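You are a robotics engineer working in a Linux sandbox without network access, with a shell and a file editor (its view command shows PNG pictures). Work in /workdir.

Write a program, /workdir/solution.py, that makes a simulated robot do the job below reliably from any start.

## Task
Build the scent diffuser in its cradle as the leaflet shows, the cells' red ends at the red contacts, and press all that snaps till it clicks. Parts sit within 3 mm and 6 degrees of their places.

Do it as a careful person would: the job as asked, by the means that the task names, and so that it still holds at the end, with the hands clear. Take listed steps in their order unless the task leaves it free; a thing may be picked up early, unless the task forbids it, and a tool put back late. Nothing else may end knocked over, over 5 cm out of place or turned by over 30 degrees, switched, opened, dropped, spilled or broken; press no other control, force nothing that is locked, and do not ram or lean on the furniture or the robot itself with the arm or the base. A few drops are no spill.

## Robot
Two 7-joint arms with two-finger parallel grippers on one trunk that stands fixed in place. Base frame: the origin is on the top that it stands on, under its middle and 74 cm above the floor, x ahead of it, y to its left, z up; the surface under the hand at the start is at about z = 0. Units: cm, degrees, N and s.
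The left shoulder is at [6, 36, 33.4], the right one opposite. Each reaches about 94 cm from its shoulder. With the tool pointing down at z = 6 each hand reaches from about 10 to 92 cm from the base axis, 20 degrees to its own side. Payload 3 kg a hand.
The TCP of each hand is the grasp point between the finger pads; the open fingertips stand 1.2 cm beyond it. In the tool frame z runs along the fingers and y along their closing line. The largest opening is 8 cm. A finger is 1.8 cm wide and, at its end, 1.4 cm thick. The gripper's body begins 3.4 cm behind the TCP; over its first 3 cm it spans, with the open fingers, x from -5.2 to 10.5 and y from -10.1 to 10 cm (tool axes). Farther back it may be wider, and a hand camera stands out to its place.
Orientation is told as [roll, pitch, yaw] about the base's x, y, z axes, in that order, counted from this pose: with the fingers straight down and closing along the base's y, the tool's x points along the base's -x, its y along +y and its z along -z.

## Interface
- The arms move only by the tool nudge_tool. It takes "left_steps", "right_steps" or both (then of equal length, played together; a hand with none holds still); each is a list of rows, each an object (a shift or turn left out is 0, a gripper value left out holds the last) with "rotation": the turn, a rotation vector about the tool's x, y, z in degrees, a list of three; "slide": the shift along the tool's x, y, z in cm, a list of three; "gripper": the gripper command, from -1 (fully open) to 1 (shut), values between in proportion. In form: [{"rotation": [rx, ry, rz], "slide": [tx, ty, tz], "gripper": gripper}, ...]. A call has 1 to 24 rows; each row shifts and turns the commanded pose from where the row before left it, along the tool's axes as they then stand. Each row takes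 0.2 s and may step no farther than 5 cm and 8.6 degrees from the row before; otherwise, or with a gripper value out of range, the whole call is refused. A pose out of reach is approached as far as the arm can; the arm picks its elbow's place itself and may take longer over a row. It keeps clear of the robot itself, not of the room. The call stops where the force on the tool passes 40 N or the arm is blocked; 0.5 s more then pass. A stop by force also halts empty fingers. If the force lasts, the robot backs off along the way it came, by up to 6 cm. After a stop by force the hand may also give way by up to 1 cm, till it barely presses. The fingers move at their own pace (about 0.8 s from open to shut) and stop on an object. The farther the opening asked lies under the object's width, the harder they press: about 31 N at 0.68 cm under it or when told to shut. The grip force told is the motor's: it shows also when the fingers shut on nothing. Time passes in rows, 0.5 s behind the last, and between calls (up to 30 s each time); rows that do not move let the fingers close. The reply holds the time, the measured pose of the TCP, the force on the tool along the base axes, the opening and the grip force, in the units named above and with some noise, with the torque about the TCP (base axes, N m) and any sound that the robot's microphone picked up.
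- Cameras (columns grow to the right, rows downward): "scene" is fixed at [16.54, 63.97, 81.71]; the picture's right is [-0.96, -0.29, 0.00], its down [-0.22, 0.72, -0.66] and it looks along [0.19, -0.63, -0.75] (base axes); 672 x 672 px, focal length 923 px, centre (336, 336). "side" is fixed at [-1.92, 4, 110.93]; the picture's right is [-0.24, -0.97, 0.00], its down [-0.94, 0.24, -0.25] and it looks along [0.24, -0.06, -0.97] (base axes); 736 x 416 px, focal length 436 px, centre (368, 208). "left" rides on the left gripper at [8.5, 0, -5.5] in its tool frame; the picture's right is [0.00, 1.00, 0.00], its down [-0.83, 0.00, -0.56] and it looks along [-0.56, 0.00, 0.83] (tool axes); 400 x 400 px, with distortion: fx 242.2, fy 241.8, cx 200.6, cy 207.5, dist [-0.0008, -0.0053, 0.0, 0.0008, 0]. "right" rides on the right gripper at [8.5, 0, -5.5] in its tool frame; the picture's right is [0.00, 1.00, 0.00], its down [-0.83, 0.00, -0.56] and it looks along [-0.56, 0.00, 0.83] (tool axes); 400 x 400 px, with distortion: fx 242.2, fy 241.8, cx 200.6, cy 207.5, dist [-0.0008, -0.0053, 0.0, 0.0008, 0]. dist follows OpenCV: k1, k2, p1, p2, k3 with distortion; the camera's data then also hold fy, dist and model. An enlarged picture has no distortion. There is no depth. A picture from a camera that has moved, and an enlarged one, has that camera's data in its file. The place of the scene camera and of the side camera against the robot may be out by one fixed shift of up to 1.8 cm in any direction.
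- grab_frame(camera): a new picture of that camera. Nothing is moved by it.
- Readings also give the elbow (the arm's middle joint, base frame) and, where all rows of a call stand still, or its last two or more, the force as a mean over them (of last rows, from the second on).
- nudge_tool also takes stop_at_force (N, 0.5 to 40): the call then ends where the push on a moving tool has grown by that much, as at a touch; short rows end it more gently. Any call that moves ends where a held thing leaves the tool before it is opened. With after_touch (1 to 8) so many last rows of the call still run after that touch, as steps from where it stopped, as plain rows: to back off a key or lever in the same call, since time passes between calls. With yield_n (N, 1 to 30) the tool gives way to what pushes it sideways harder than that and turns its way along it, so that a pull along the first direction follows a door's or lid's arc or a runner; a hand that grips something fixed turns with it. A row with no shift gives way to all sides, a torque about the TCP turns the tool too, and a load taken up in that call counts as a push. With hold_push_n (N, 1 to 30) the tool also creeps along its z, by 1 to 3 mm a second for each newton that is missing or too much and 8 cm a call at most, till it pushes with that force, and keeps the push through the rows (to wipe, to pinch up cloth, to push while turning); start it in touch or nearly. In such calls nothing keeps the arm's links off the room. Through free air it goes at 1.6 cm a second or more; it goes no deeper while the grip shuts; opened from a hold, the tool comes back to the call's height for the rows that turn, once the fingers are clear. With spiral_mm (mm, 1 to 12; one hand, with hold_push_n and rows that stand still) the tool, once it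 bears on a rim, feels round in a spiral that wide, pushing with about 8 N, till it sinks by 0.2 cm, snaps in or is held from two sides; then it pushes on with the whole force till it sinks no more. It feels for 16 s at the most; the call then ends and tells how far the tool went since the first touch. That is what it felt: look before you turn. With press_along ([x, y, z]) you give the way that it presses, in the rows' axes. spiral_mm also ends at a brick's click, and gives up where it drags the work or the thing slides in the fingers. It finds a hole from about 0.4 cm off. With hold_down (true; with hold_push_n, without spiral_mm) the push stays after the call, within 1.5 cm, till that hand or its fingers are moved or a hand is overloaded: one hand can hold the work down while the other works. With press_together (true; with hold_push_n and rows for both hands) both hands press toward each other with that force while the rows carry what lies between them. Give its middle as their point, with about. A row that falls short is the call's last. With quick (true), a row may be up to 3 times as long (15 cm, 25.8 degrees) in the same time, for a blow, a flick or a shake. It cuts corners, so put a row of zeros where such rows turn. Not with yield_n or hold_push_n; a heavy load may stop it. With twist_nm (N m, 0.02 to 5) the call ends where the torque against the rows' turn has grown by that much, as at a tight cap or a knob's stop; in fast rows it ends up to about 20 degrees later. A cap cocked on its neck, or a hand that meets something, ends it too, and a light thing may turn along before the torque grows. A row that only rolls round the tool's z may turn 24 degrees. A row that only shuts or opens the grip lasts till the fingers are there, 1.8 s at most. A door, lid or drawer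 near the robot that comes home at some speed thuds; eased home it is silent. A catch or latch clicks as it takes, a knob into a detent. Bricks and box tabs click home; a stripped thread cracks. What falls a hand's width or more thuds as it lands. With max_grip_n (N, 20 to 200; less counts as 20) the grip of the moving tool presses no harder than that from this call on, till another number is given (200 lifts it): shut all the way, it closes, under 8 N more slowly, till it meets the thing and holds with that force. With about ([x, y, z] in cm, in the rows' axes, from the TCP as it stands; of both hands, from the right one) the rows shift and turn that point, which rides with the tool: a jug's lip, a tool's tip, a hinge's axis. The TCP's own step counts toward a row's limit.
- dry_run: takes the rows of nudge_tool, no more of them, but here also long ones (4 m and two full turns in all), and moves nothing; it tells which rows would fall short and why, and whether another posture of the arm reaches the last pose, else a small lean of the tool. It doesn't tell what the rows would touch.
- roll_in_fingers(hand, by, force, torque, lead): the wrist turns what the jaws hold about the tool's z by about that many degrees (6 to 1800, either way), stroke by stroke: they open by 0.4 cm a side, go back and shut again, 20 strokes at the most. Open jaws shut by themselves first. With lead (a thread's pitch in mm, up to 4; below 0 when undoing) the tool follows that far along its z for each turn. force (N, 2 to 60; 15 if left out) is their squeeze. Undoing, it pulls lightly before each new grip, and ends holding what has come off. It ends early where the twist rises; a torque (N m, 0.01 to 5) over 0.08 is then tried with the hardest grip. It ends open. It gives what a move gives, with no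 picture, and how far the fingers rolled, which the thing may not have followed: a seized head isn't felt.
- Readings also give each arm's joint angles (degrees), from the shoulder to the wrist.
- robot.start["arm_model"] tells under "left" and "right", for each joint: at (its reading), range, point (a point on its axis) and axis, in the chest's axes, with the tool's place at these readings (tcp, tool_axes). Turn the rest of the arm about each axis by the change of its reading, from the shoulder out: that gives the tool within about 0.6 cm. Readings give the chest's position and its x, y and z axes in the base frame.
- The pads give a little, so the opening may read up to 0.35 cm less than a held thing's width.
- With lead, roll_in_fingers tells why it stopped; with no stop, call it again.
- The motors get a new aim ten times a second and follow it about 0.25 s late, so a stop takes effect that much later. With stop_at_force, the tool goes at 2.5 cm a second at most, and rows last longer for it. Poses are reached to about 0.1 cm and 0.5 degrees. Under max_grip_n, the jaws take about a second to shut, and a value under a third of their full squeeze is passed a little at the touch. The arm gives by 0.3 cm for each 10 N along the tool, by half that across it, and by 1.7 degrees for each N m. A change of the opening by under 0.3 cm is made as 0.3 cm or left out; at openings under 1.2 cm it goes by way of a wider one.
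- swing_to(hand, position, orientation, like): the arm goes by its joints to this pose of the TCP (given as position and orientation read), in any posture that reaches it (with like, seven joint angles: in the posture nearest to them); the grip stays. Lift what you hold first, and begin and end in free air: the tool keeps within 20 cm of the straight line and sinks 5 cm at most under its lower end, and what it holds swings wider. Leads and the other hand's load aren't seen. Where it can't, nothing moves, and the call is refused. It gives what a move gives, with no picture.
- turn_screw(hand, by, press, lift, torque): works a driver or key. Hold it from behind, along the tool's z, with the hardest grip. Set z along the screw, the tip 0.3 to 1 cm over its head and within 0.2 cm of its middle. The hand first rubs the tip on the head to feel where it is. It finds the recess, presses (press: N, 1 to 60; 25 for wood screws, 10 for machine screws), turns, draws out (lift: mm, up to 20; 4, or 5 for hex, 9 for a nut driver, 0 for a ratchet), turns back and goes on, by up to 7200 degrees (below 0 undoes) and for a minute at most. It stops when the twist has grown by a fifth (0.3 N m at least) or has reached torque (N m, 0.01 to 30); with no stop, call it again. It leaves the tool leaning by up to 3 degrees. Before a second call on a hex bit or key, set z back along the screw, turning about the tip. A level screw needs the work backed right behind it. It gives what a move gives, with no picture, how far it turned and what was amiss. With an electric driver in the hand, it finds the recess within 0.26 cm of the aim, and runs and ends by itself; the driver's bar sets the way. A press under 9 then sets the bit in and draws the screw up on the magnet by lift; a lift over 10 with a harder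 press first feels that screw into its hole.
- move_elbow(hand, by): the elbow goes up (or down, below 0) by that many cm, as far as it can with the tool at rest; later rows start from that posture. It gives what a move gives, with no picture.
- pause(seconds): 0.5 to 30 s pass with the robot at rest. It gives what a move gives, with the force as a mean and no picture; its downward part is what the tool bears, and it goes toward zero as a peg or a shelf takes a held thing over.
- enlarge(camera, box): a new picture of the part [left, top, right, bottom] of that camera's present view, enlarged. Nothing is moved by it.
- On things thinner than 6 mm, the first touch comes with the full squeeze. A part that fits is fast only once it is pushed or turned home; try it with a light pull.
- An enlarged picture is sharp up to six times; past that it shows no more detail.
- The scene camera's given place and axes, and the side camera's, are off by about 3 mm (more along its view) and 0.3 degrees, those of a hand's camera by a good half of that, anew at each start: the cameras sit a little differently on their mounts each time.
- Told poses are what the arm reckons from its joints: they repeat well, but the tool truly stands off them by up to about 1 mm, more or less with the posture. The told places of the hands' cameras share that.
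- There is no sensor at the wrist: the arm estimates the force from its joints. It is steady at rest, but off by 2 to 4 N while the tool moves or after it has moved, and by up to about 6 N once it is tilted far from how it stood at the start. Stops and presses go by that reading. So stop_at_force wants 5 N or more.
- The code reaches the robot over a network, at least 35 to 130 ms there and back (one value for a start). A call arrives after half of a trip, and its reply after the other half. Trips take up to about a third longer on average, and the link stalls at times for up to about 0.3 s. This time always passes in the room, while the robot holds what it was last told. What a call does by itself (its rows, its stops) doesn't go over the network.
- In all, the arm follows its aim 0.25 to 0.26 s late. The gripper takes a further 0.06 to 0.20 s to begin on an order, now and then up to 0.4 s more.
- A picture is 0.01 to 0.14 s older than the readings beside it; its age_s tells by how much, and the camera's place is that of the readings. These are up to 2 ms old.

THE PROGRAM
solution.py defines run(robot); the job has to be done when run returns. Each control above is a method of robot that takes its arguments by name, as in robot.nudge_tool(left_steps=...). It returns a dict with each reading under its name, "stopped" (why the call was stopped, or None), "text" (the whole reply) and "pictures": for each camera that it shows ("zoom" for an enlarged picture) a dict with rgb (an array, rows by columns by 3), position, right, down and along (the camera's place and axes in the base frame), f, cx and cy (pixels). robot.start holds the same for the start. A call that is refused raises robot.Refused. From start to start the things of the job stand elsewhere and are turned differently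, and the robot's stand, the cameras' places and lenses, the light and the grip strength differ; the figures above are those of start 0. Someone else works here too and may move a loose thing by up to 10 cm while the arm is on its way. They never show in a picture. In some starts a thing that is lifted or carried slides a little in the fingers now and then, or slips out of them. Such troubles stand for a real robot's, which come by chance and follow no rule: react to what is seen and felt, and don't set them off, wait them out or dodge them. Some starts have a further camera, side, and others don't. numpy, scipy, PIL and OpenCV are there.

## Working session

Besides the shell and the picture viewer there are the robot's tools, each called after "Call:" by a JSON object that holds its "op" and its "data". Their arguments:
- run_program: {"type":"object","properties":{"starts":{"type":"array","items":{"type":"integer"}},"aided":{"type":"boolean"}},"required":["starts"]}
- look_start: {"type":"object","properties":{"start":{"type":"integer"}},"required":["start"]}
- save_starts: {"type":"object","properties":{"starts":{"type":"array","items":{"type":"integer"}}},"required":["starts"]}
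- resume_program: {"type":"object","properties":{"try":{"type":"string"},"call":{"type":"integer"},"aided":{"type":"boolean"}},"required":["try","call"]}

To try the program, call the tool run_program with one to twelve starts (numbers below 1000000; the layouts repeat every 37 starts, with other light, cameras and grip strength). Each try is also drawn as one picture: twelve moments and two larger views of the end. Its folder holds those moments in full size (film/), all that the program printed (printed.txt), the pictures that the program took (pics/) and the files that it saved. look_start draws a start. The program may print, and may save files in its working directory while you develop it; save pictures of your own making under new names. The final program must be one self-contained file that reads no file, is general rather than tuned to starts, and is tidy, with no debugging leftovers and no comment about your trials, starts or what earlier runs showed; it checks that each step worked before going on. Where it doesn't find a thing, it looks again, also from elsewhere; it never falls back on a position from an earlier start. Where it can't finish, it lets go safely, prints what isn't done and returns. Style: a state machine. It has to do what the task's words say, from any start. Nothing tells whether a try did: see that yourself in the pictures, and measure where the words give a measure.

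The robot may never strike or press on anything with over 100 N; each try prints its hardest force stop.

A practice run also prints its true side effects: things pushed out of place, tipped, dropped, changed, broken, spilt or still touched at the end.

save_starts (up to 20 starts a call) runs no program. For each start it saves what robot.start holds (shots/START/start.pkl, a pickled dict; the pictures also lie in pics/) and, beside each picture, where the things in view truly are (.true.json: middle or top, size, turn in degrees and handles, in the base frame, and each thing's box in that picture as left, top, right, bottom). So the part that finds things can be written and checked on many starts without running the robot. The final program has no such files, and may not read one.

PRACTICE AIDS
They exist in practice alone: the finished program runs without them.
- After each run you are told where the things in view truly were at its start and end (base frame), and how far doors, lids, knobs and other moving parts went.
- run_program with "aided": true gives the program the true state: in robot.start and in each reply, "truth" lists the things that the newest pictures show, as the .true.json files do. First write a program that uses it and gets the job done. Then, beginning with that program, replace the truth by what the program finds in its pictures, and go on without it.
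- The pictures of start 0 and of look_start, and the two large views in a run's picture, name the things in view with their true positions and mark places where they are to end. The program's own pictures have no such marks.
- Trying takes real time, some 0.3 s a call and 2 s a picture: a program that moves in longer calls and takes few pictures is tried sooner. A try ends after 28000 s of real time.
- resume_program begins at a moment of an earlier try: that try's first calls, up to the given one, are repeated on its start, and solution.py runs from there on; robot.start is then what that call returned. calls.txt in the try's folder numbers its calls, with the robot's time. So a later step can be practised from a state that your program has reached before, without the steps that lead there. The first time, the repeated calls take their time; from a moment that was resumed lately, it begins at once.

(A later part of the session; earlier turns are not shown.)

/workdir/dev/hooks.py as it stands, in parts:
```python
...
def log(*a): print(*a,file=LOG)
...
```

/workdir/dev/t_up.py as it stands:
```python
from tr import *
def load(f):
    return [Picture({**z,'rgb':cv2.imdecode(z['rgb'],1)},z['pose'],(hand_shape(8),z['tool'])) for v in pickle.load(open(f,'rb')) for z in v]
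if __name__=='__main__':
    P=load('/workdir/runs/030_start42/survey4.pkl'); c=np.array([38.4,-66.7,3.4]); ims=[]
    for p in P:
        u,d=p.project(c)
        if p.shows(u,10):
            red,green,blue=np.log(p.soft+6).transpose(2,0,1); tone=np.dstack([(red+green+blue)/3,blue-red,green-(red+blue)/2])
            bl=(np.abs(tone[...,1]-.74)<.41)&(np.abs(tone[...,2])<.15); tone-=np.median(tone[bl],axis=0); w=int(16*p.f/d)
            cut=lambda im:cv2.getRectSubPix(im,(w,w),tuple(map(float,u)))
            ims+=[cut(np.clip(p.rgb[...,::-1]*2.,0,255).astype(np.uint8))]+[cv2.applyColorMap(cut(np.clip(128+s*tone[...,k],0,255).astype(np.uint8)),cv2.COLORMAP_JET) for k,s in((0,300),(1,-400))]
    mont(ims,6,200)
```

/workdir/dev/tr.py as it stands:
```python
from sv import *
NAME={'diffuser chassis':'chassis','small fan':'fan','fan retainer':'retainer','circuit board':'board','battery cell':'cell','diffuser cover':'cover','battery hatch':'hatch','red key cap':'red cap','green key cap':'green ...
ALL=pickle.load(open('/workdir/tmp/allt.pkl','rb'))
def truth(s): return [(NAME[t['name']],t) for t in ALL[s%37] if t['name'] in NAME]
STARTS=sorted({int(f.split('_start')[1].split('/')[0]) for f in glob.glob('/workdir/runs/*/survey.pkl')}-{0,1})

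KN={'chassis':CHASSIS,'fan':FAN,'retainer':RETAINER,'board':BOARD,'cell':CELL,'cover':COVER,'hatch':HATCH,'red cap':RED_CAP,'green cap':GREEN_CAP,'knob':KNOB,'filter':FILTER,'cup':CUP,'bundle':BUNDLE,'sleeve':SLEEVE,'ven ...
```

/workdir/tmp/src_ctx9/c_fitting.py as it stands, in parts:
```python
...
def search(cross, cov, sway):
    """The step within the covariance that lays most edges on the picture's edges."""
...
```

View /workdir/runs/039_start89/f060_cover_check_check.jpg

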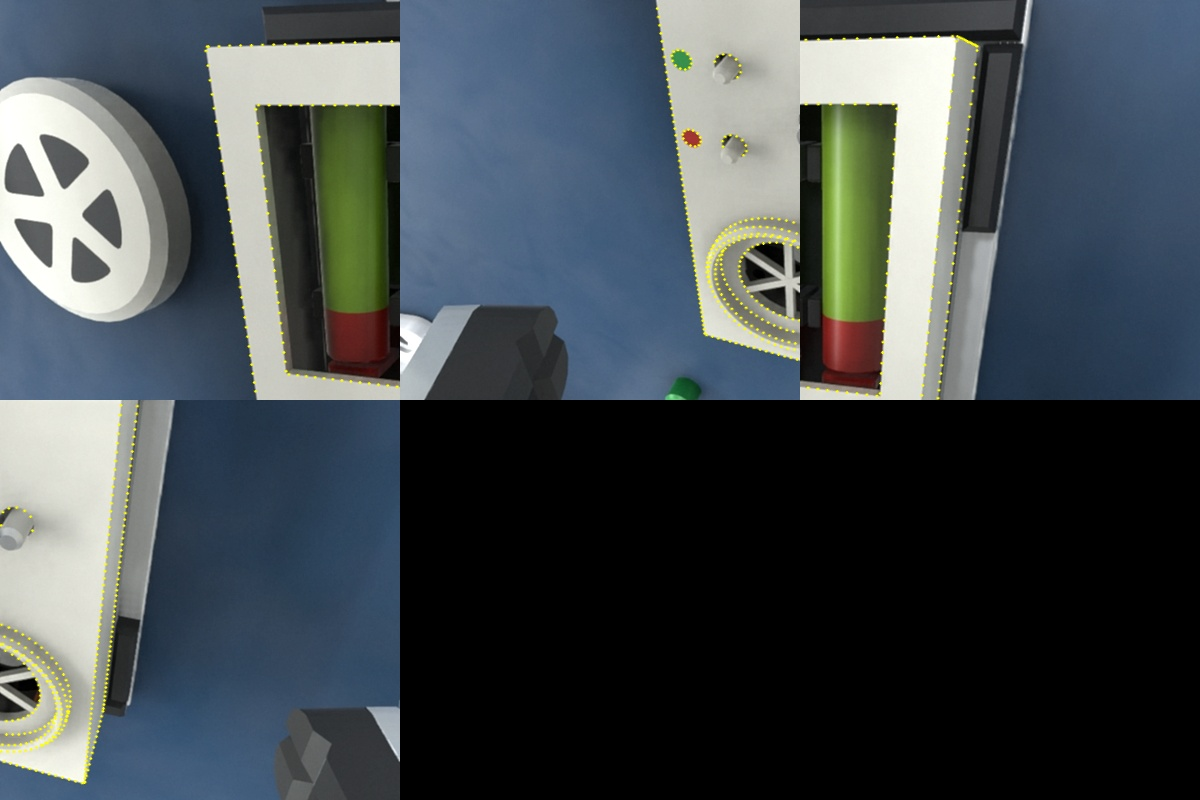

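```bash
cd /workdir && sed -n 574,618p runs/039_start89/calls.txt | cut -c1-260; ls runs/039_start89/pics | wc -l; ls runs/039_start89/pics | sed -n 1,6p
```

```text
574 529.2 s nudge_tool
575 530.0 s nudge_tool
576 535.4 s nudge_tool
577 537.1 s nudge_tool
578 538.9 s nudge_tool
579 540.7 s nudge_tool
580 542.6 s nudge_tool
581 544.7 s nudge_tool
582 545.9 s nudge_tool
583 546.0 s dry_run
584 547.9 s nudge_tool
585 549.1 s nudge_tool
586 550.3 s nudge_tool
587 551.3 s nudge_tool
588 552.0 s nudge_tool
589 552.9 s nudge_tool
590 553.7 s nudge_tool
591 555.8 s nudge_tool
592 557.6 s nudge_tool
593 559.4 s nudge_tool
594 561.2 s nudge_tool
595 562.9 s nudge_tool
596 563.7 s nudge_tool
597 564.9 s nudge_tool
598 565.0 s dry_run
599 567.0 s nudge_tool
600 568.2 s nudge_tool
601 568.3 s enlarge
602 568.4 s enlarge
603 568.4 s enlarge
604 568.5 s enlarge
605 570.0 s nudge_tool
606 571.2 s nudge_tool
607 572.0 s nudge_tool
608 572.8 s nudge_tool
609 573.5 s nudge_tool
610 575.5 s nudge_tool
611 577.2 s nudge_tool
612 579.0 s nudge_tool
613 580.8 s nudge_tool
614 582.6 s nudge_tool
615 583.4 s nudge_tool
616 584.5 s nudge_tool
617 584.6 s dry_run
618 586.6 s nudge_tool
1102
000_left.json
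000_left.png
000_right.json
000_right.png
000_scene.json
000_scene.png
```

```bash
cd /workdir && cat > tmp/q.py <<'E'
import pickle,numpy as np
np.set_printoptions(precision=3,suppress=True)
for f in ['f058_cover_align_held','f059_cover_check_check','f060_cover_check_check']:
    D=pickle.load(open(f'runs/039_start89/{f}.pkl','rb')); T=D[4][0]['tool']; print(f); print(T); print(np.linalg.inv(D[2])@T)
E
python tmp/q.py
```

```text
f058_cover_align_held
[[ 0.002  1.    -0.003 29.54 ]
 [ 1.    -0.002  0.    -6.   ]
 [-0.    -0.003 -1.     8.2  ]
 [ 0.     0.     0.     1.   ]]
[[-1.     0.    -0.    -0.061]
 [ 0.     1.    -0.    -0.094]
 [ 0.    -0.    -1.     2.445]
 [ 0.     0.     0.     1.   ]]
f059_cover_check_check
[[ 0.005  0.979 -0.205 32.3  ]
 [ 1.    -0.006 -0.004 -6.11 ]
 [-0.005 -0.204 -0.979 11.14 ]
 [ 0.     0.     0.     1.   ]]
[[-1.     0.008  0.001  0.067]
 [ 0.007  0.979 -0.204  2.717]
 [-0.003 -0.204 -0.979  9.573]
 [ 0.     0.     0.     1.   ]]
f060_cover_check_check
[[ 0.007  0.952 -0.306 32.52 ]
 [ 1.    -0.008 -0.001 -6.1  ]
 [-0.003 -0.306 -0.952 11.29 ]
 [ 0.     0.     0.     1.   ]]
[[-1.     0.006  0.    -0.016]
 [ 0.005  0.953 -0.304  2.969]
 [-0.002 -0.304 -0.953  9.734]
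 [ 0.     0.     0.     1.   ]]
```

```bash
cd /workdir && cat > tmp/q.py <<'E'
import re,glob,collections,numpy as np
T=collections.defaultdict(list); S=collections.defaultdict(list)
for f in sorted(glob.glob('runs/0[23]*/log.txt')):
    step=None; seq=[]
    for l in open(f):
        m=re.match(r'== step (\d+) (.*) call',l)
        if m: step=(int(m[1]),m[2])
        m=re.search(r'off\[(.*)\]',l)
        if m and step:
            z=float(m[1].split()[2])
            if 'touch' in l and 'push' not in l: T[step].append(z)
            if 'snap' in l: S[step].append(int(re.search(r'push (\d+)',l)[1]) if 'push' in l else 0)
for k in sorted(T): z=np.array(T[k]); print(k,len(z),np.percentile(z,[0,10,50,90,100]).round(2),'n>.3',(z>.3).sum(),dict(collections.Counter(S[k])))
E
python tmp/q.py; grep -h "doesn't go in\|doesn't sit\|not on its seat" runs/0[23]*/log.txt | cut -c1-70 | sed 's/call.*//' | sort | uniq -c; grep -l "doesn't go in" runs/0[23]*/log.txt
```

```text
(0, 'chassis') 29 [-0.02  0.02  0.05  0.11  0.44] n>.3 1 {}
(1, 'fan') 23 [-0.03 -0.01  0.05  1.57  1.65] n>.3 4 {}
(2, 'fan retainer') 45 [0.14 0.15 0.19 0.26 0.33] n>.3 1 {21: 19, 15: 17}
(3, 'fan retainer') 45 [0.08 0.14 0.17 0.2  0.24] n>.3 0 {15: 17, 21: 21}
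(4, 'circuit board') 27 [-0.03  0.01  0.04  0.08  0.71] n>.3 1 {}
(5, 'cell') 44 [-0.06  0.39  0.45  0.53  1.12] n>.3 42 {12: 30, 8: 9, 21: 1, 0: 2, 15: 2}
(6, 'cell') 2 [1.09 1.1  1.13 1.16 1.17] n>.3 2 {}
(7, 'cover') 35 [0.04 0.07 0.12 0.2  0.22] n>.3 0 {21: 17, 15: 15, 8: 4}
(8, 'battery hatch') 32 [-0.07  0.03  0.12  0.41  0.6 ] n>.3 8 {12: 2, 21: 18, 15: 17, 0: 1, 8: 1}
(9, 'red key cap') 15 [-0.04 -0.01  0.03  0.07  0.07] n>.3 0 {15: 17, 8: 17, 0: 4}
(10, 'green key cap') 25 [-0.01  0.03  0.07  0.14  0.16] n>.3 0 {8: 20, 15: 14, 0: 3}
(11, 'speed knob') 27 [0.02 0.05 0.08 0.11 0.19] n>.3 0 {15: 13, 21: 20}
(12, 'filter pad') 10 [0.01 0.02 0.21 0.38 0.58] n>.3 2 {}
(13, 'turret cup') 30 [0.1  0.12 0.17 0.22 0.27] n>.3 0 {21: 24, 15: 5, 8: 1}
(14, 'tube bundle') 20 [-0.09 -0.05  0.06  1.39  1.42] n>.3 7 {}
(15, 'clear sleeve') 26 [0.07 0.12 0.15 0.2  0.26] n>.3 0 {15: 16, 21: 10, 0: 1}
(16, 'vent cap') 17 [-0.04  0.05  0.11  0.16  0.21] n>.3 0 {21: 16, 15: 9}
      1   !! check: the part doesn't sit right 
      2   !! check: the part is not on its seat 
      2   !! insert: the part doesn't go in 
runs/026_start46/log.txt
runs/039_start96/log.txt
```

```bash
cd /workdir && cat dev/sub.py; grep -n "step 12" -A34 runs/039_start83/log.txt | cut -c1-190; grep -n "def fit_resting" -B1 -A32 src/f_finding.py
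```

```text
def sub(f,*pairs):
    f='/workdir/'+f; s=open(f).read()
    for a,b in zip(pairs[::2],pairs[1::2]):
        assert s.count(a)==1,(f,a,s.count(a)); s=s.replace(a,b)
    open(f,'w').write(s)
def between(f,a,b):
    s=open('/workdir/'+f).read(); i=s.index(a); return s[i:s.index(b,i)]
201:== step 12 filter pad call 832 t 806 real 1042
202-  plan pad left cost 0.1 at [41.18 -4.28  1.7 ] yaw -150 lean 0 final True call 832
203-    088_pad_approach_at s0.65 n251 p4 d[-0.06  0.   -0.02 -0.07  0.13  0.  ]
204-    089_pad_carry_held s0.35 n209 p4 d[ 0.08  0.02 -0.08  0.49 -0.28  0.  ] #0 of [0.35 0.4  0.14 0.1 ]
205-  carry cost 0.3 seat [47.9, 22.7, 14.6, 131.3, -13.7, 26.7, -61.3]
206-    090_pad_align_held s0.39 n213 p4 d[-0.04 -0.01 -0.    0.06  0.44  0.  ] #0 of [0.39 0.38 0.17 0.19]
207-    091_pad_align_work s0.48 n951 p4 d[ 0.08  0.01 -0.01 -0.02  0.2  -0.51]
208-    092_pad_align_held s0.40 n216 p4 d[ 0.05  0.01  0.04  0.19 -0.04  0.  ] #0 of [0.4  0.4  0.26 0.16]
209-    093_pad_align_work s0.47 n844 p4 d[ 0.01 -0.02 -0.03 -0.04  0.13 -0.11]
210-     # 893  row 5 (left hand): touch  F[ 0.8 -0.7  0.6] w2.78 off[-0.02 -0.06  0.58]
211-    094_pad_check_check s0.37 n258 p1 d[ 0.15  0.18 -0.07  3.25 -3.44 -0.01] #1 of [0.27 0.37]
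212-    TRUE filter pad [ 5.79 -0.44  4.6 ] y171 t17 
213-     # 903  row 7 (left hand): touch  F[ 0.9 -0.3  1.3] w0.0 z2.71
214-     # 904 push 10   F[-2.2  0.3  9.7] w0.03 z2.56
215-    095_pad_check_check s0.31 n257 p1 d[-0.02  0.12  0.43 -0.39  0.18  0.  ] #0 of [0.31 0.37]
216-  !! check: the part is not on its seat call 908 t 880 (array([ 29.52, -11.55,  10.41]), 7.97, [45.0, 20.2, 17.7, 131.5, -12.2, 29.3, -63.2])
217-  found 5/5 in 13s cap(42,-17)0.46 bundle(39,-36)0.37 sleeve(49,-34)0.35 cup(32,-51)0.26 pad(2,3)0.06
218-  found 5/5 in 14s cap(42,-17)0.43 bundle(39,-36)0.39 sleeve(49,-34)0.36 cup(32,-51)0.29 pad(3,-2)0.05
219-    096_pad_check_check s0.40 n239 p1 d[-0.11  0.01  0.33 -8.58 10.28  0.07] #1 of [0.29 0.4 ]
220-    TRUE filter pad [ 5.79 -0.44  4.6 ] y171 t16 
221-     # 1023  row 7 (left hand): touch  F[ 0.  -1.5  1.8] w0.0 z2.66
222-     # 1024 push 10   F[-1.2 -1.4  9.4] w0.0 z2.51
223-    097_pad_check_check s0.42 n246 p1 d[-0.3  -0.08  0.21 -6.08 10.01  0.11] #1 of [0.3  0.42]
224-  !! check: the part doesn't sit right call 1028 t 1012 (array([ 29.63, -11.47,  10.41]), 8.0, [36.1, 21.7, 26.1, 130.6, -18.7, 31.3, -58.8])
225-  found 5/5 in 13s cap(42,-17)0.46 bundle(39,-36)0.37 sleeve(49,-34)0.35 cup(32,-51)0.27 pad(2,-3)0.10
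226-  found 5/5 in 13s cap(42,-17)0.43 bundle(39,-36)0.38 sleeve(49,-34)0.37 cup(32,-51)0.29 pad(2,-2)0.10
227-  !! plan: no way to take the part call 1132 t 1103 None
228-  found 5/5 in 13s cap(42,-17)0.46 bundle(39,-36)0.37 sleeve(49,-34)0.35 cup(32,-51)0.27 pad(2,-3)0.10
229-  found 5/5 in 14s cap(42,-17)0.43 bundle(39,-36)0.38 sleeve(49,-34)0.37 cup(32,-51)0.29 pad(2,-3)0.10
230-  !! plan: no way to take the part call 1228 t 1213 None
231-  found 5/5 in 13s cap(42,-17)0.46 bundle(39,-36)0.36 sleeve(49,-34)0.34 cup(32,-51)0.26 pad(2,-3)0.10
232-  found 5/5 in 13s cap(42,-17)0.43 bundle(39,-36)0.40 sleeve(49,-34)0.36 cup(32,-51)0.28 pad(2,-2)0.11
233-  !! plan: no way to take the part call 1324 t 1322 None
234-  found 5/5 in 13s cap(42,-17)0.46 bundle(39,-36)0.37 sleeve(49,-34)0.35 cup(32,-51)0.28 pad(2,-3)0.10
235-  found 5/5 in 14s cap(42,-17)0.42 bundle(39,-36)0.38 sleeve(49,-34)0.37 cup(32,-51)0.29 pad(2,-2)0.11
177-
178:def fit_resting(kind, pose, doubt, pictures, blockers=()):
179-    pose = levelled(kind, pose)
180-    shape, spin, variants = kind.shape, 15 * doubt, [np.eye(4)]
181-    if kind is BUNDLE and lies(pose):
182-        shape = toppled_bundle_shape()
183-        variants = [end @ flat(z=along) for end in (np.eye(4), END_OVER_END) for along in (0, -0.8, 0.8, -1.6, 1.6)]
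184-    elif kind.period == 72:
185-        spin, variants = 7, [flat(yaw=by) for by in (0, 18, 36, -18)]
186-    elif kind.period == 0 and not lies(pose):
187-        spin = 0.01
188-    cov = spread((doubt, doubt, 0.06), (0.15, 0.15, spin))
189-    return best_fit(fit_shape(shape, pose @ variant, cov, pictures, blockers) for variant in variants)
190-
191-
192-def fit_propped(kind, pose, doubt, pictures, blockers=()):
193-    """Fits a thing that is round about its x and lies on something."""
194-    return fit_shape(kind.shape, pose, spread([doubt] * 3, (0.01, 20 * doubt, 15 * doubt), pose[:3, :3]), pictures, blockers)
195-
196-
197-def overlap(a, b):
198-    """The share of the smaller footprint that lies in the other."""
199-    hulls = [cv2.convexHull(thing.points()[:, :2].astype(np.float32)) for thing in (a, b)]
200-    return cv2.intersectConvexConvex(*hulls)[0] / min(map(cv2.contourArea, hulls))
201-
202-
203-def props_under(thing, others):
204-    return [other for other in others if thing.kind is CELL and other.kind is RACK and overlap(thing, other) > 0.01]
```

```bash
cd /workdir && cat dev/t_pad2.py; cat tmp/mont.py; grep -h "pad_.*held" runs/03[0-9]*/log.txt | cut -c1-120 | tail -50
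```

```text
from t_up import *
def un(z): return Picture({**z,'rgb':cv2.imdecode(z['rgb'],1)},z['pose'],(hand_shape(z['opening']),z['tool']))
def shp(opening,sx,sy=None):
    s=filter_shape(); share=(opening+0.16)/3.94; st=(sx,sy or share,1); half=opening/2
    s.points,s.tangents=s.points*st,unit(s.tangents*st); s.cones,s.flanks=[(0,0,half,0,half,.9),(0,0,half,.9,0,.9)],[]; return s
ims=[]
for f in sorted(glob.glob('/workdir/runs/03[3-9]*/f*pad_align_held.pkl'))[1::2]:
    pose,cov,fp,sup,pics,bl,built=pickle.load(open(f,'rb')); o=pics[0]['opening']; pics=[un(z) for z in pics]; tool=pics[0].hand[1]
    Fs=[fit_shape(shp(o,sx),pose,spread((.2,.06,.04),(.5,.7,.01),tool[:3,:3]),pics,[pics[0].hand]) for sx in (.95,1,1.04,1.08,1.12,1.16)]
    k=np.argmax([F.support for F in Fs])
    print(f[14:].split('/')[0],f'w{o:.2f}',np.array([F.support for F in Fs]).round(2),(inverse(tool)@fp)[:3,3].round(2),(inverse(tool)@Fs[k].pose)[:3,3].round(2))
import sys,cv2,numpy as np,os
def mont(files,cols,w=None,out='/workdir/tmp/m.png'):
    ims=[cv2.imread(f) if isinstance(f,str) else f for f in files]
    ims=[i if i is not None else np.zeros((10,10,3),np.uint8) for i in ims]
    if w: ims=[cv2.resize(i,(w,int(i.shape[0]*w/i.shape[1])),interpolation=cv2.INTER_AREA if w<i.shape[1] else cv2.INTER_CUBIC) for i in ims]
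    H=max(i.shape[0] for i in ims);W=max(i.shape[1] for i in ims)
    rows=(len(ims)+cols-1)//cols
    M=np.zeros((rows*H,cols*W,3),np.uint8)
    for k,i in enumerate(ims):
        M[k//cols*H:k//cols*H+i.shape[0],k%cols*W:k%cols*W+i.shape[1]]=i
    cv2.imwrite(out,M)
if __name__=='__main__':
    mont(sys.argv[3:],int(sys.argv[1]),int(sys.argv[2]) or None)
    084_pad_carry_held s0.41 n216 p4 d[-0.24  0.02  0.18 -1.24  3.29 -0.  ] #1 of [0.29 0.41 0.25 0.06]
    085_pad_align_held s0.39 n221 p4 d[-0.06 -0.03 -0.   -0.34  0.48 -0.  ] #0 of [0.39 0.41 0.2  0.14]
    087_pad_align_held s0.41 n219 p4 d[ 0.07 -0.   -0.05 -0.19  1.29  0.  ] #0 of [0.41 0.4  0.17 0.14]
    093_pad_carry_held s0.40 n223 p4 d[-0.28 -0.06  0.06  1.52  9.38  0.03] #1 of [0.26 0.4  0.28 0.14]
    094_pad_align_held s0.42 n228 p4 d[ 0.11  0.01 -0.02  1.1  -0.36  0.  ] #0 of [0.42 0.43 0.25 0.19]
    096_pad_align_held s0.41 n223 p4 d[ 0.17 -0.01 -0.05 -0.09  0.18 -0.  ] #0 of [0.41 0.45 0.36 0.13]
    090_pad_carry_held s0.46 n218 p4 d[-0.4   0.07  0.19  0.08  1.8   0.  ] #1 of [0.22 0.46 0.16 0.06]
    091_pad_align_held s0.48 n221 p4 d[-0.03 -0.03 -0.   -0.01 -0.19  0.  ]
    093_pad_align_held s0.46 n220 p4 d[ 0.03  0.01 -0.03 -0.04  0.12  0.  ]
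    090_pad_carry_held s0.43 n225 p4 d[ 0.12  0.05 -0.56  0.89  8.52  0.04] #2 of [0.25 0.33 0.43 0.15]
    091_pad_align_held s0.41 n223 p4 d[-0.03  0.03 -0.02 -0.01 -0.27  0.  ] #0 of [0.41 0.42 0.17 0.16]
    093_pad_align_held s0.42 n226 p4 d[ 0.02 -0.01 -0.01 -0.14  0.21 -0.  ] #0 of [0.42 0.43 0.17 0.16]
    093_pad_carry_held s0.42 n213 p4 d[ 0.12 -0.   -0.01 -0.03  5.26 -0.01] #1 of [0.35 0.42 0.42 0.2 ]
    094_pad_align_held s0.44 n220 p4 d[ 0.03 -0.02 -0.02 -0.1  -0.34  0.  ] #0 of [0.44 0.47 0.33 0.15]
    096_pad_align_held s0.44 n217 p4 d[ 0.03  0.01  0.02 -0.02  0.53 -0.  ] #0 of [0.44 0.47 0.4  0.22]
    084_pad_carry_held s0.36 n213 p4 d[-0.28  0.1   0.2   0.56  4.31 -0.  ] #1 of [0.31 0.36 0.27 0.1 ]
    085_pad_align_held s0.37 n217 p4 d[-0.02 -0.09  0.    0.41  0.01 -0.  ] #0 of [0.37 0.39 0.21 0.17]
    087_pad_align_held s0.39 n217 p4 d[-0.01  0.01 -0.    0.43  0.19  0.  ] #0 of [0.39 0.39 0.18 0.13]
    089_pad_carry_held s0.35 n209 p4 d[ 0.08  0.02 -0.08  0.49 -0.28  0.  ] #0 of [0.35 0.4  0.14 0.1 ]
    090_pad_align_held s0.39 n213 p4 d[-0.04 -0.01 -0.    0.06  0.44  0.  ] #0 of [0.39 0.38 0.17 0.19]
    092_pad_align_held s0.40 n216 p4 d[ 0.05  0.01  0.04  0.19 -0.04  0.  ] #0 of [0.4  0.4  0.26 0.16]
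    088_pad_carry_held s0.40 n236 p4 d[ 0.21  0.03 -0.02 -0.09 12.39  0.03] #1 of [0.32 0.4  0.31 0.22]
    089_pad_set_down_held s0.38 n238 p4 d[ 0.1   0.01  0.01  0.06 -0.17 -0.  ] #0 of [0.38 0.4  0.33 0.15]
    091_pad_carry_held s0.40 n213 p4 d[-0.23  0.12  0.14  1.06  2.94  0.  ] #1 of [0.29 0.4  0.18 0.11]
    092_pad_align_held s0.40 n210 p4 d[-0.03  0.02 -0.    0.32 -0.03  0.  ] #0 of [0.4  0.41 0.27 0.17]
    094_pad_align_held s0.37 n220 p4 d[-0.02  0.03 -0.01 -0.62  0.02 -0.  ] #0 of [0.37 0.4  0.24 0.15]
    089_pad_carry_held s0.40 n215 p4 d[-0.23  0.02  0.09 -1.05  5.78 -0.02] #1 of [0.29 0.4  0.2  0.07]
    090_pad_align_held s0.39 n216 p4 d[-0.01  0.    0.04  0.36 -0.03 -0.  ] #0 of [0.39 0.39 0.19 0.13]
    092_pad_align_held s0.40 n217 p4 d[ 0.08  0.03 -0.04 -0.43 -0.66  0.  ] #0 of [0.4  0.43 0.17 0.14]
    086_pad_carry_held s0.36 n209 p4 d[-0.02 -0.07  0.15 -0.51  6.28 -0.01] #1 of [0.23 0.36 0.25 0.11]
    087_pad_align_held s0.39 n213 p4 d[ 0.02  0.02  0.   -0.04  0.1  -0.  ] #0 of [0.39 0.39 0.23 0.18]
    089_pad_align_held s0.39 n214 p4 d[ 0.02 -0.   -0.07 -0.31  0.01 -0.  ] #0 of [0.39 0.39 0.26 0.18]
    090_pad_carry_held s0.31 n216 p4 d[ 0.06 -0.03  0.16 -0.05  4.82  0.01] #1 of [0.21 0.31 0.28 0.09]
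    091_pad_set_down_held s0.39 n216 p4 d[ 0.27 -0.03  0.02  0.95  6.1  -0.  ] #1 of [0.21 0.39 0.22 0.09]
    093_pad_carry_held s0.41 n220 p4 d[-0.23 -0.02  0.15  2.25  6.15  0.01] #1 of [0.3  0.41 0.24 0.11]
    095_pad_carry_held s0.36 n243 p4 d[ 0.18 -0.04  0.21  0.8   4.29  0.01] #1 of [0.27 0.36 0.4  0.16]
    096_pad_align_held s0.41 n242 p4 d[ 0.09  0.02 -0.03 -0.25  0.65 -0.  ] #0 of [0.41 0.43 0.4  0.17]
    098_pad_align_held s0.51 n219 p4 d[-0.11 -0.04 -0.06 -0.35  4.65 -0.  ] #1 of [0.39 0.51 0.2  0.14]
    093_pad_carry_held s0.39 n212 p4 d[0.03 0.05 0.05 0.52 5.49 0.  ] #1 of [0.25 0.39 0.24 0.08]
    094_pad_align_held s0.45 n210 p4 d[-0.01  0.02 -0.03 -0.28 -0.14 -0.  ] #0 of [0.45 0.44 0.18 0.18]
    096_pad_align_held s0.46 n211 p4 d[-0.   -0.   -0.01 -0.12  0.07 -0.  ]
    093_pad_carry_held s0.37 n216 p4 d[ 0.2   0.04  0.08  0.34  5.94 -0.  ] #1 of [0.2  0.37 0.32 0.1 ]
    094_pad_align_held s0.40 n212 p4 d[ 0.12  0.02 -0.01 -0.36 -0.15 -0.  ] #0 of [0.4  0.4  0.16 0.16]
    096_pad_align_held s0.42 n213 p4 d[-0.09 -0.04  0.06  0.1  -1.03 -0.  ] #0 of [0.42 0.42 0.2  0.17]
    088_pad_carry_held s0.42 n221 p4 d[-0.38  0.07  0.19  0.27  1.53  0.  ] #1 of [0.32 0.42 0.19 0.08]
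    089_pad_align_held s0.46 n220 p4 d[ 0.11  0.01 -0.03 -0.18  1.15 -0.  ]
    091_pad_align_held s0.45 n217 p4 d[ 0.01  0.    0.02  0.11 -0.05  0.  ] #0 of [0.45 0.46 0.21 0.24]
    089_pad_carry_held s0.48 n211 p4 d[-0.25 -0.02  0.1   0.07  1.43 -0.  ] #1 of [0.34 0.48 0.19 0.06]
    090_pad_align_held s0.43 n219 p4 d[-0.    0.01  0.07  0.1   0.03  0.  ] #0 of [0.43 0.43 0.2  0.15]
    092_pad_align_held s0.42 n223 p4 d[-0.07  0.01  0.02 -0.06 -0.12  0.  ] #0 of [0.42 0.43 0.18 0.21]
```

View /workdir/runs/039_start83/f092_pad_align_held.jpg

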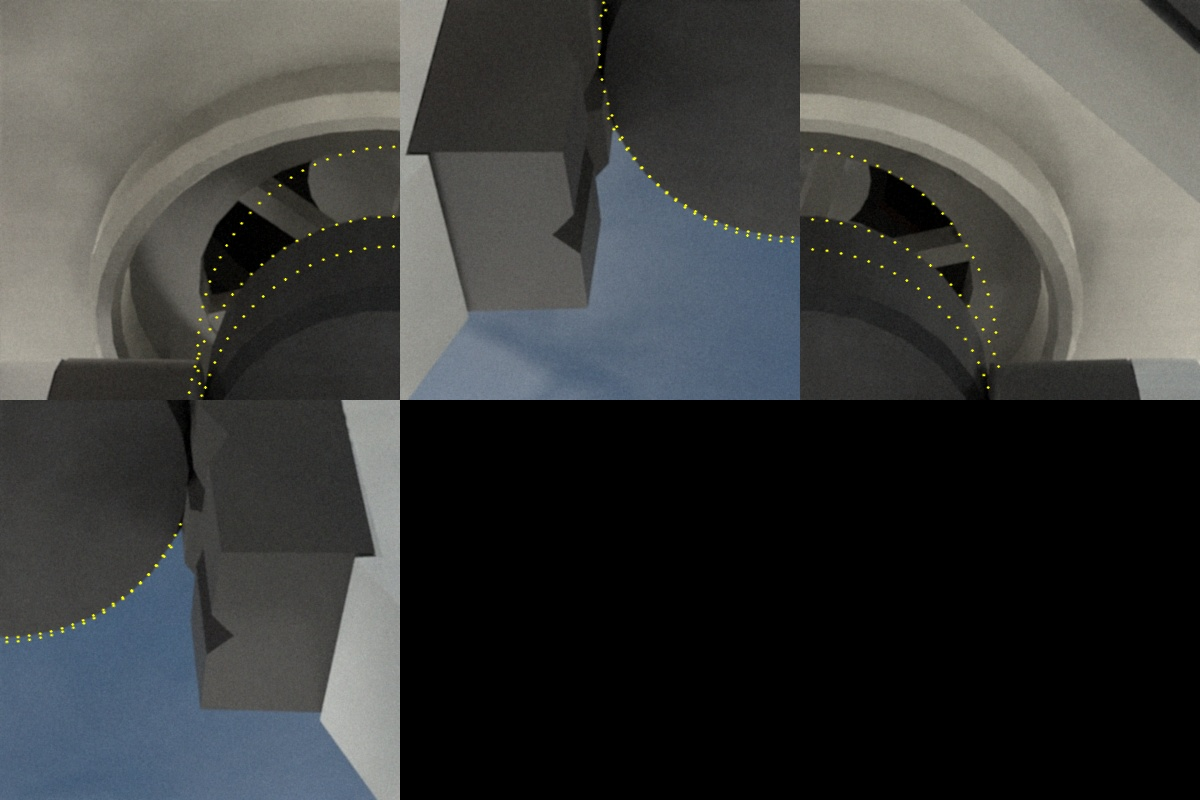

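```bash
cd /workdir/dev && head -20 t_up.py && time python t_pad2.py
```

```text
from tr import *
def load(f):
    return [Picture({**z,'rgb':cv2.imdecode(z['rgb'],1)},z['pose'],(hand_shape(8),z['tool'])) for v in pickle.load(open(f,'rb')) for z in v]
if __name__=='__main__':
    P=load('/workdir/runs/030_start42/survey4.pkl'); c=np.array([38.4,-66.7,3.4]); ims=[]
    for p in P:
        u,d=p.project(c)
        if p.shows(u,10):
            red,green,blue=np.log(p.soft+6).transpose(2,0,1); tone=np.dstack([(red+green+blue)/3,blue-red,green-(red+blue)/2])
            bl=(np.abs(tone[...,1]-.74)<.41)&(np.abs(tone[...,2])<.15); tone-=np.median(tone[bl],axis=0); w=int(16*p.f/d)
            cut=lambda im:cv2.getRectSubPix(im,(w,w),tuple(map(float,u)))
            ims+=[cut(np.clip(p.rgb[...,::-1]*2.,0,255).astype(np.uint8))]+[cv2.applyColorMap(cut(np.clip(128+s*tone[...,k],0,255).astype(np.uint8)),cv2.COLORMAP_JET) for k,s in((0,300),(1,-400))]
    mont(ims,6,200)
033_start101 w2.89 [0.32 0.38 0.54 0.48 0.44 0.41] [-0.24 -0.06  1.81] [-0.11 -0.06  1.74]
033_start105 w2.85 [0.21 0.28 0.29 0.45 0.42 0.35] [-0.25  0.    1.84] [-0.21  0.    1.83]
033_start116 w2.85 [0.25 0.34 0.32 0.43 0.44 0.42] [-0.74 -0.06  1.81] [-0.89 -0.04  1.86]
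033_start74 w2.74 [0.35 0.51 0.48 0.46 0.45 0.45] [0.16 0.   2.01] [0.25 0.   1.99]
033_start75 w2.87 [0.22 0.28 0.29 0.4  0.43 0.39] [-0.57  0.03  2.1 ] [-0.56  0.03  2.09]
033_start77 w2.89 [0.31 0.52 0.53 0.49 0.45 0.43] [-0.39  0.03  1.8 ] [-0.6   0.03  1.85]
033_start78 w2.77 [0.26 0.27 0.34 0.43 0.42 0.39] [-0.37 -0.02  1.96] [-0.27 -0.03  1.89]
039_start83 w2.78 [0.42 0.51 0.37 0.42 0.41 0.4 ] [0.11 0.04 1.63] [-0.31  0.03  1.75]
039_start84 w2.88 [0.28 0.32 0.47 0.41 0.38 0.37] [-0.24  0.08  1.85] [-0.11  0.08  1.78]
039_start87 w2.83 [0.2  0.23 0.29 0.43 0.41 0.36] [-0.1   0.01  1.81] [-0.13  0.01  1.82]
039_start88 w2.73 [0.21 0.24 0.24 0.33 0.34 0.39] [ 0.06 -0.02  1.72] [ 0.07 -0.02  1.71]
039_start89 w2.72 [0.31 0.56 0.58 0.52 0.5  0.41] [-0.35 -0.02  2.02] [-0.39 -0.02  2.03]
039_start90 w2.76 [0.24 0.25 0.3  0.45 0.46 0.46] [-0.02  0.03  1.72] [-0.03  0.03  1.72]
039_start91 w2.71 [0.19 0.22 0.27 0.46 0.42 0.42] [0.26 0.   1.78] [0.32 0.   1.73]
039_start92 w2.85 [0.31 0.55 0.51 0.47 0.45 0.46] [0.34 0.02 1.93] [0.37 0.02 1.91]
039_start95 w2.89 [0.51 0.52 0.49 0.45 0.44 0.43] [ 0.13 -0.01  1.98] [ 0.23 -0.01  1.96]
real	0m3.565s
user	0m6.414s
sys	0m0.320s
```

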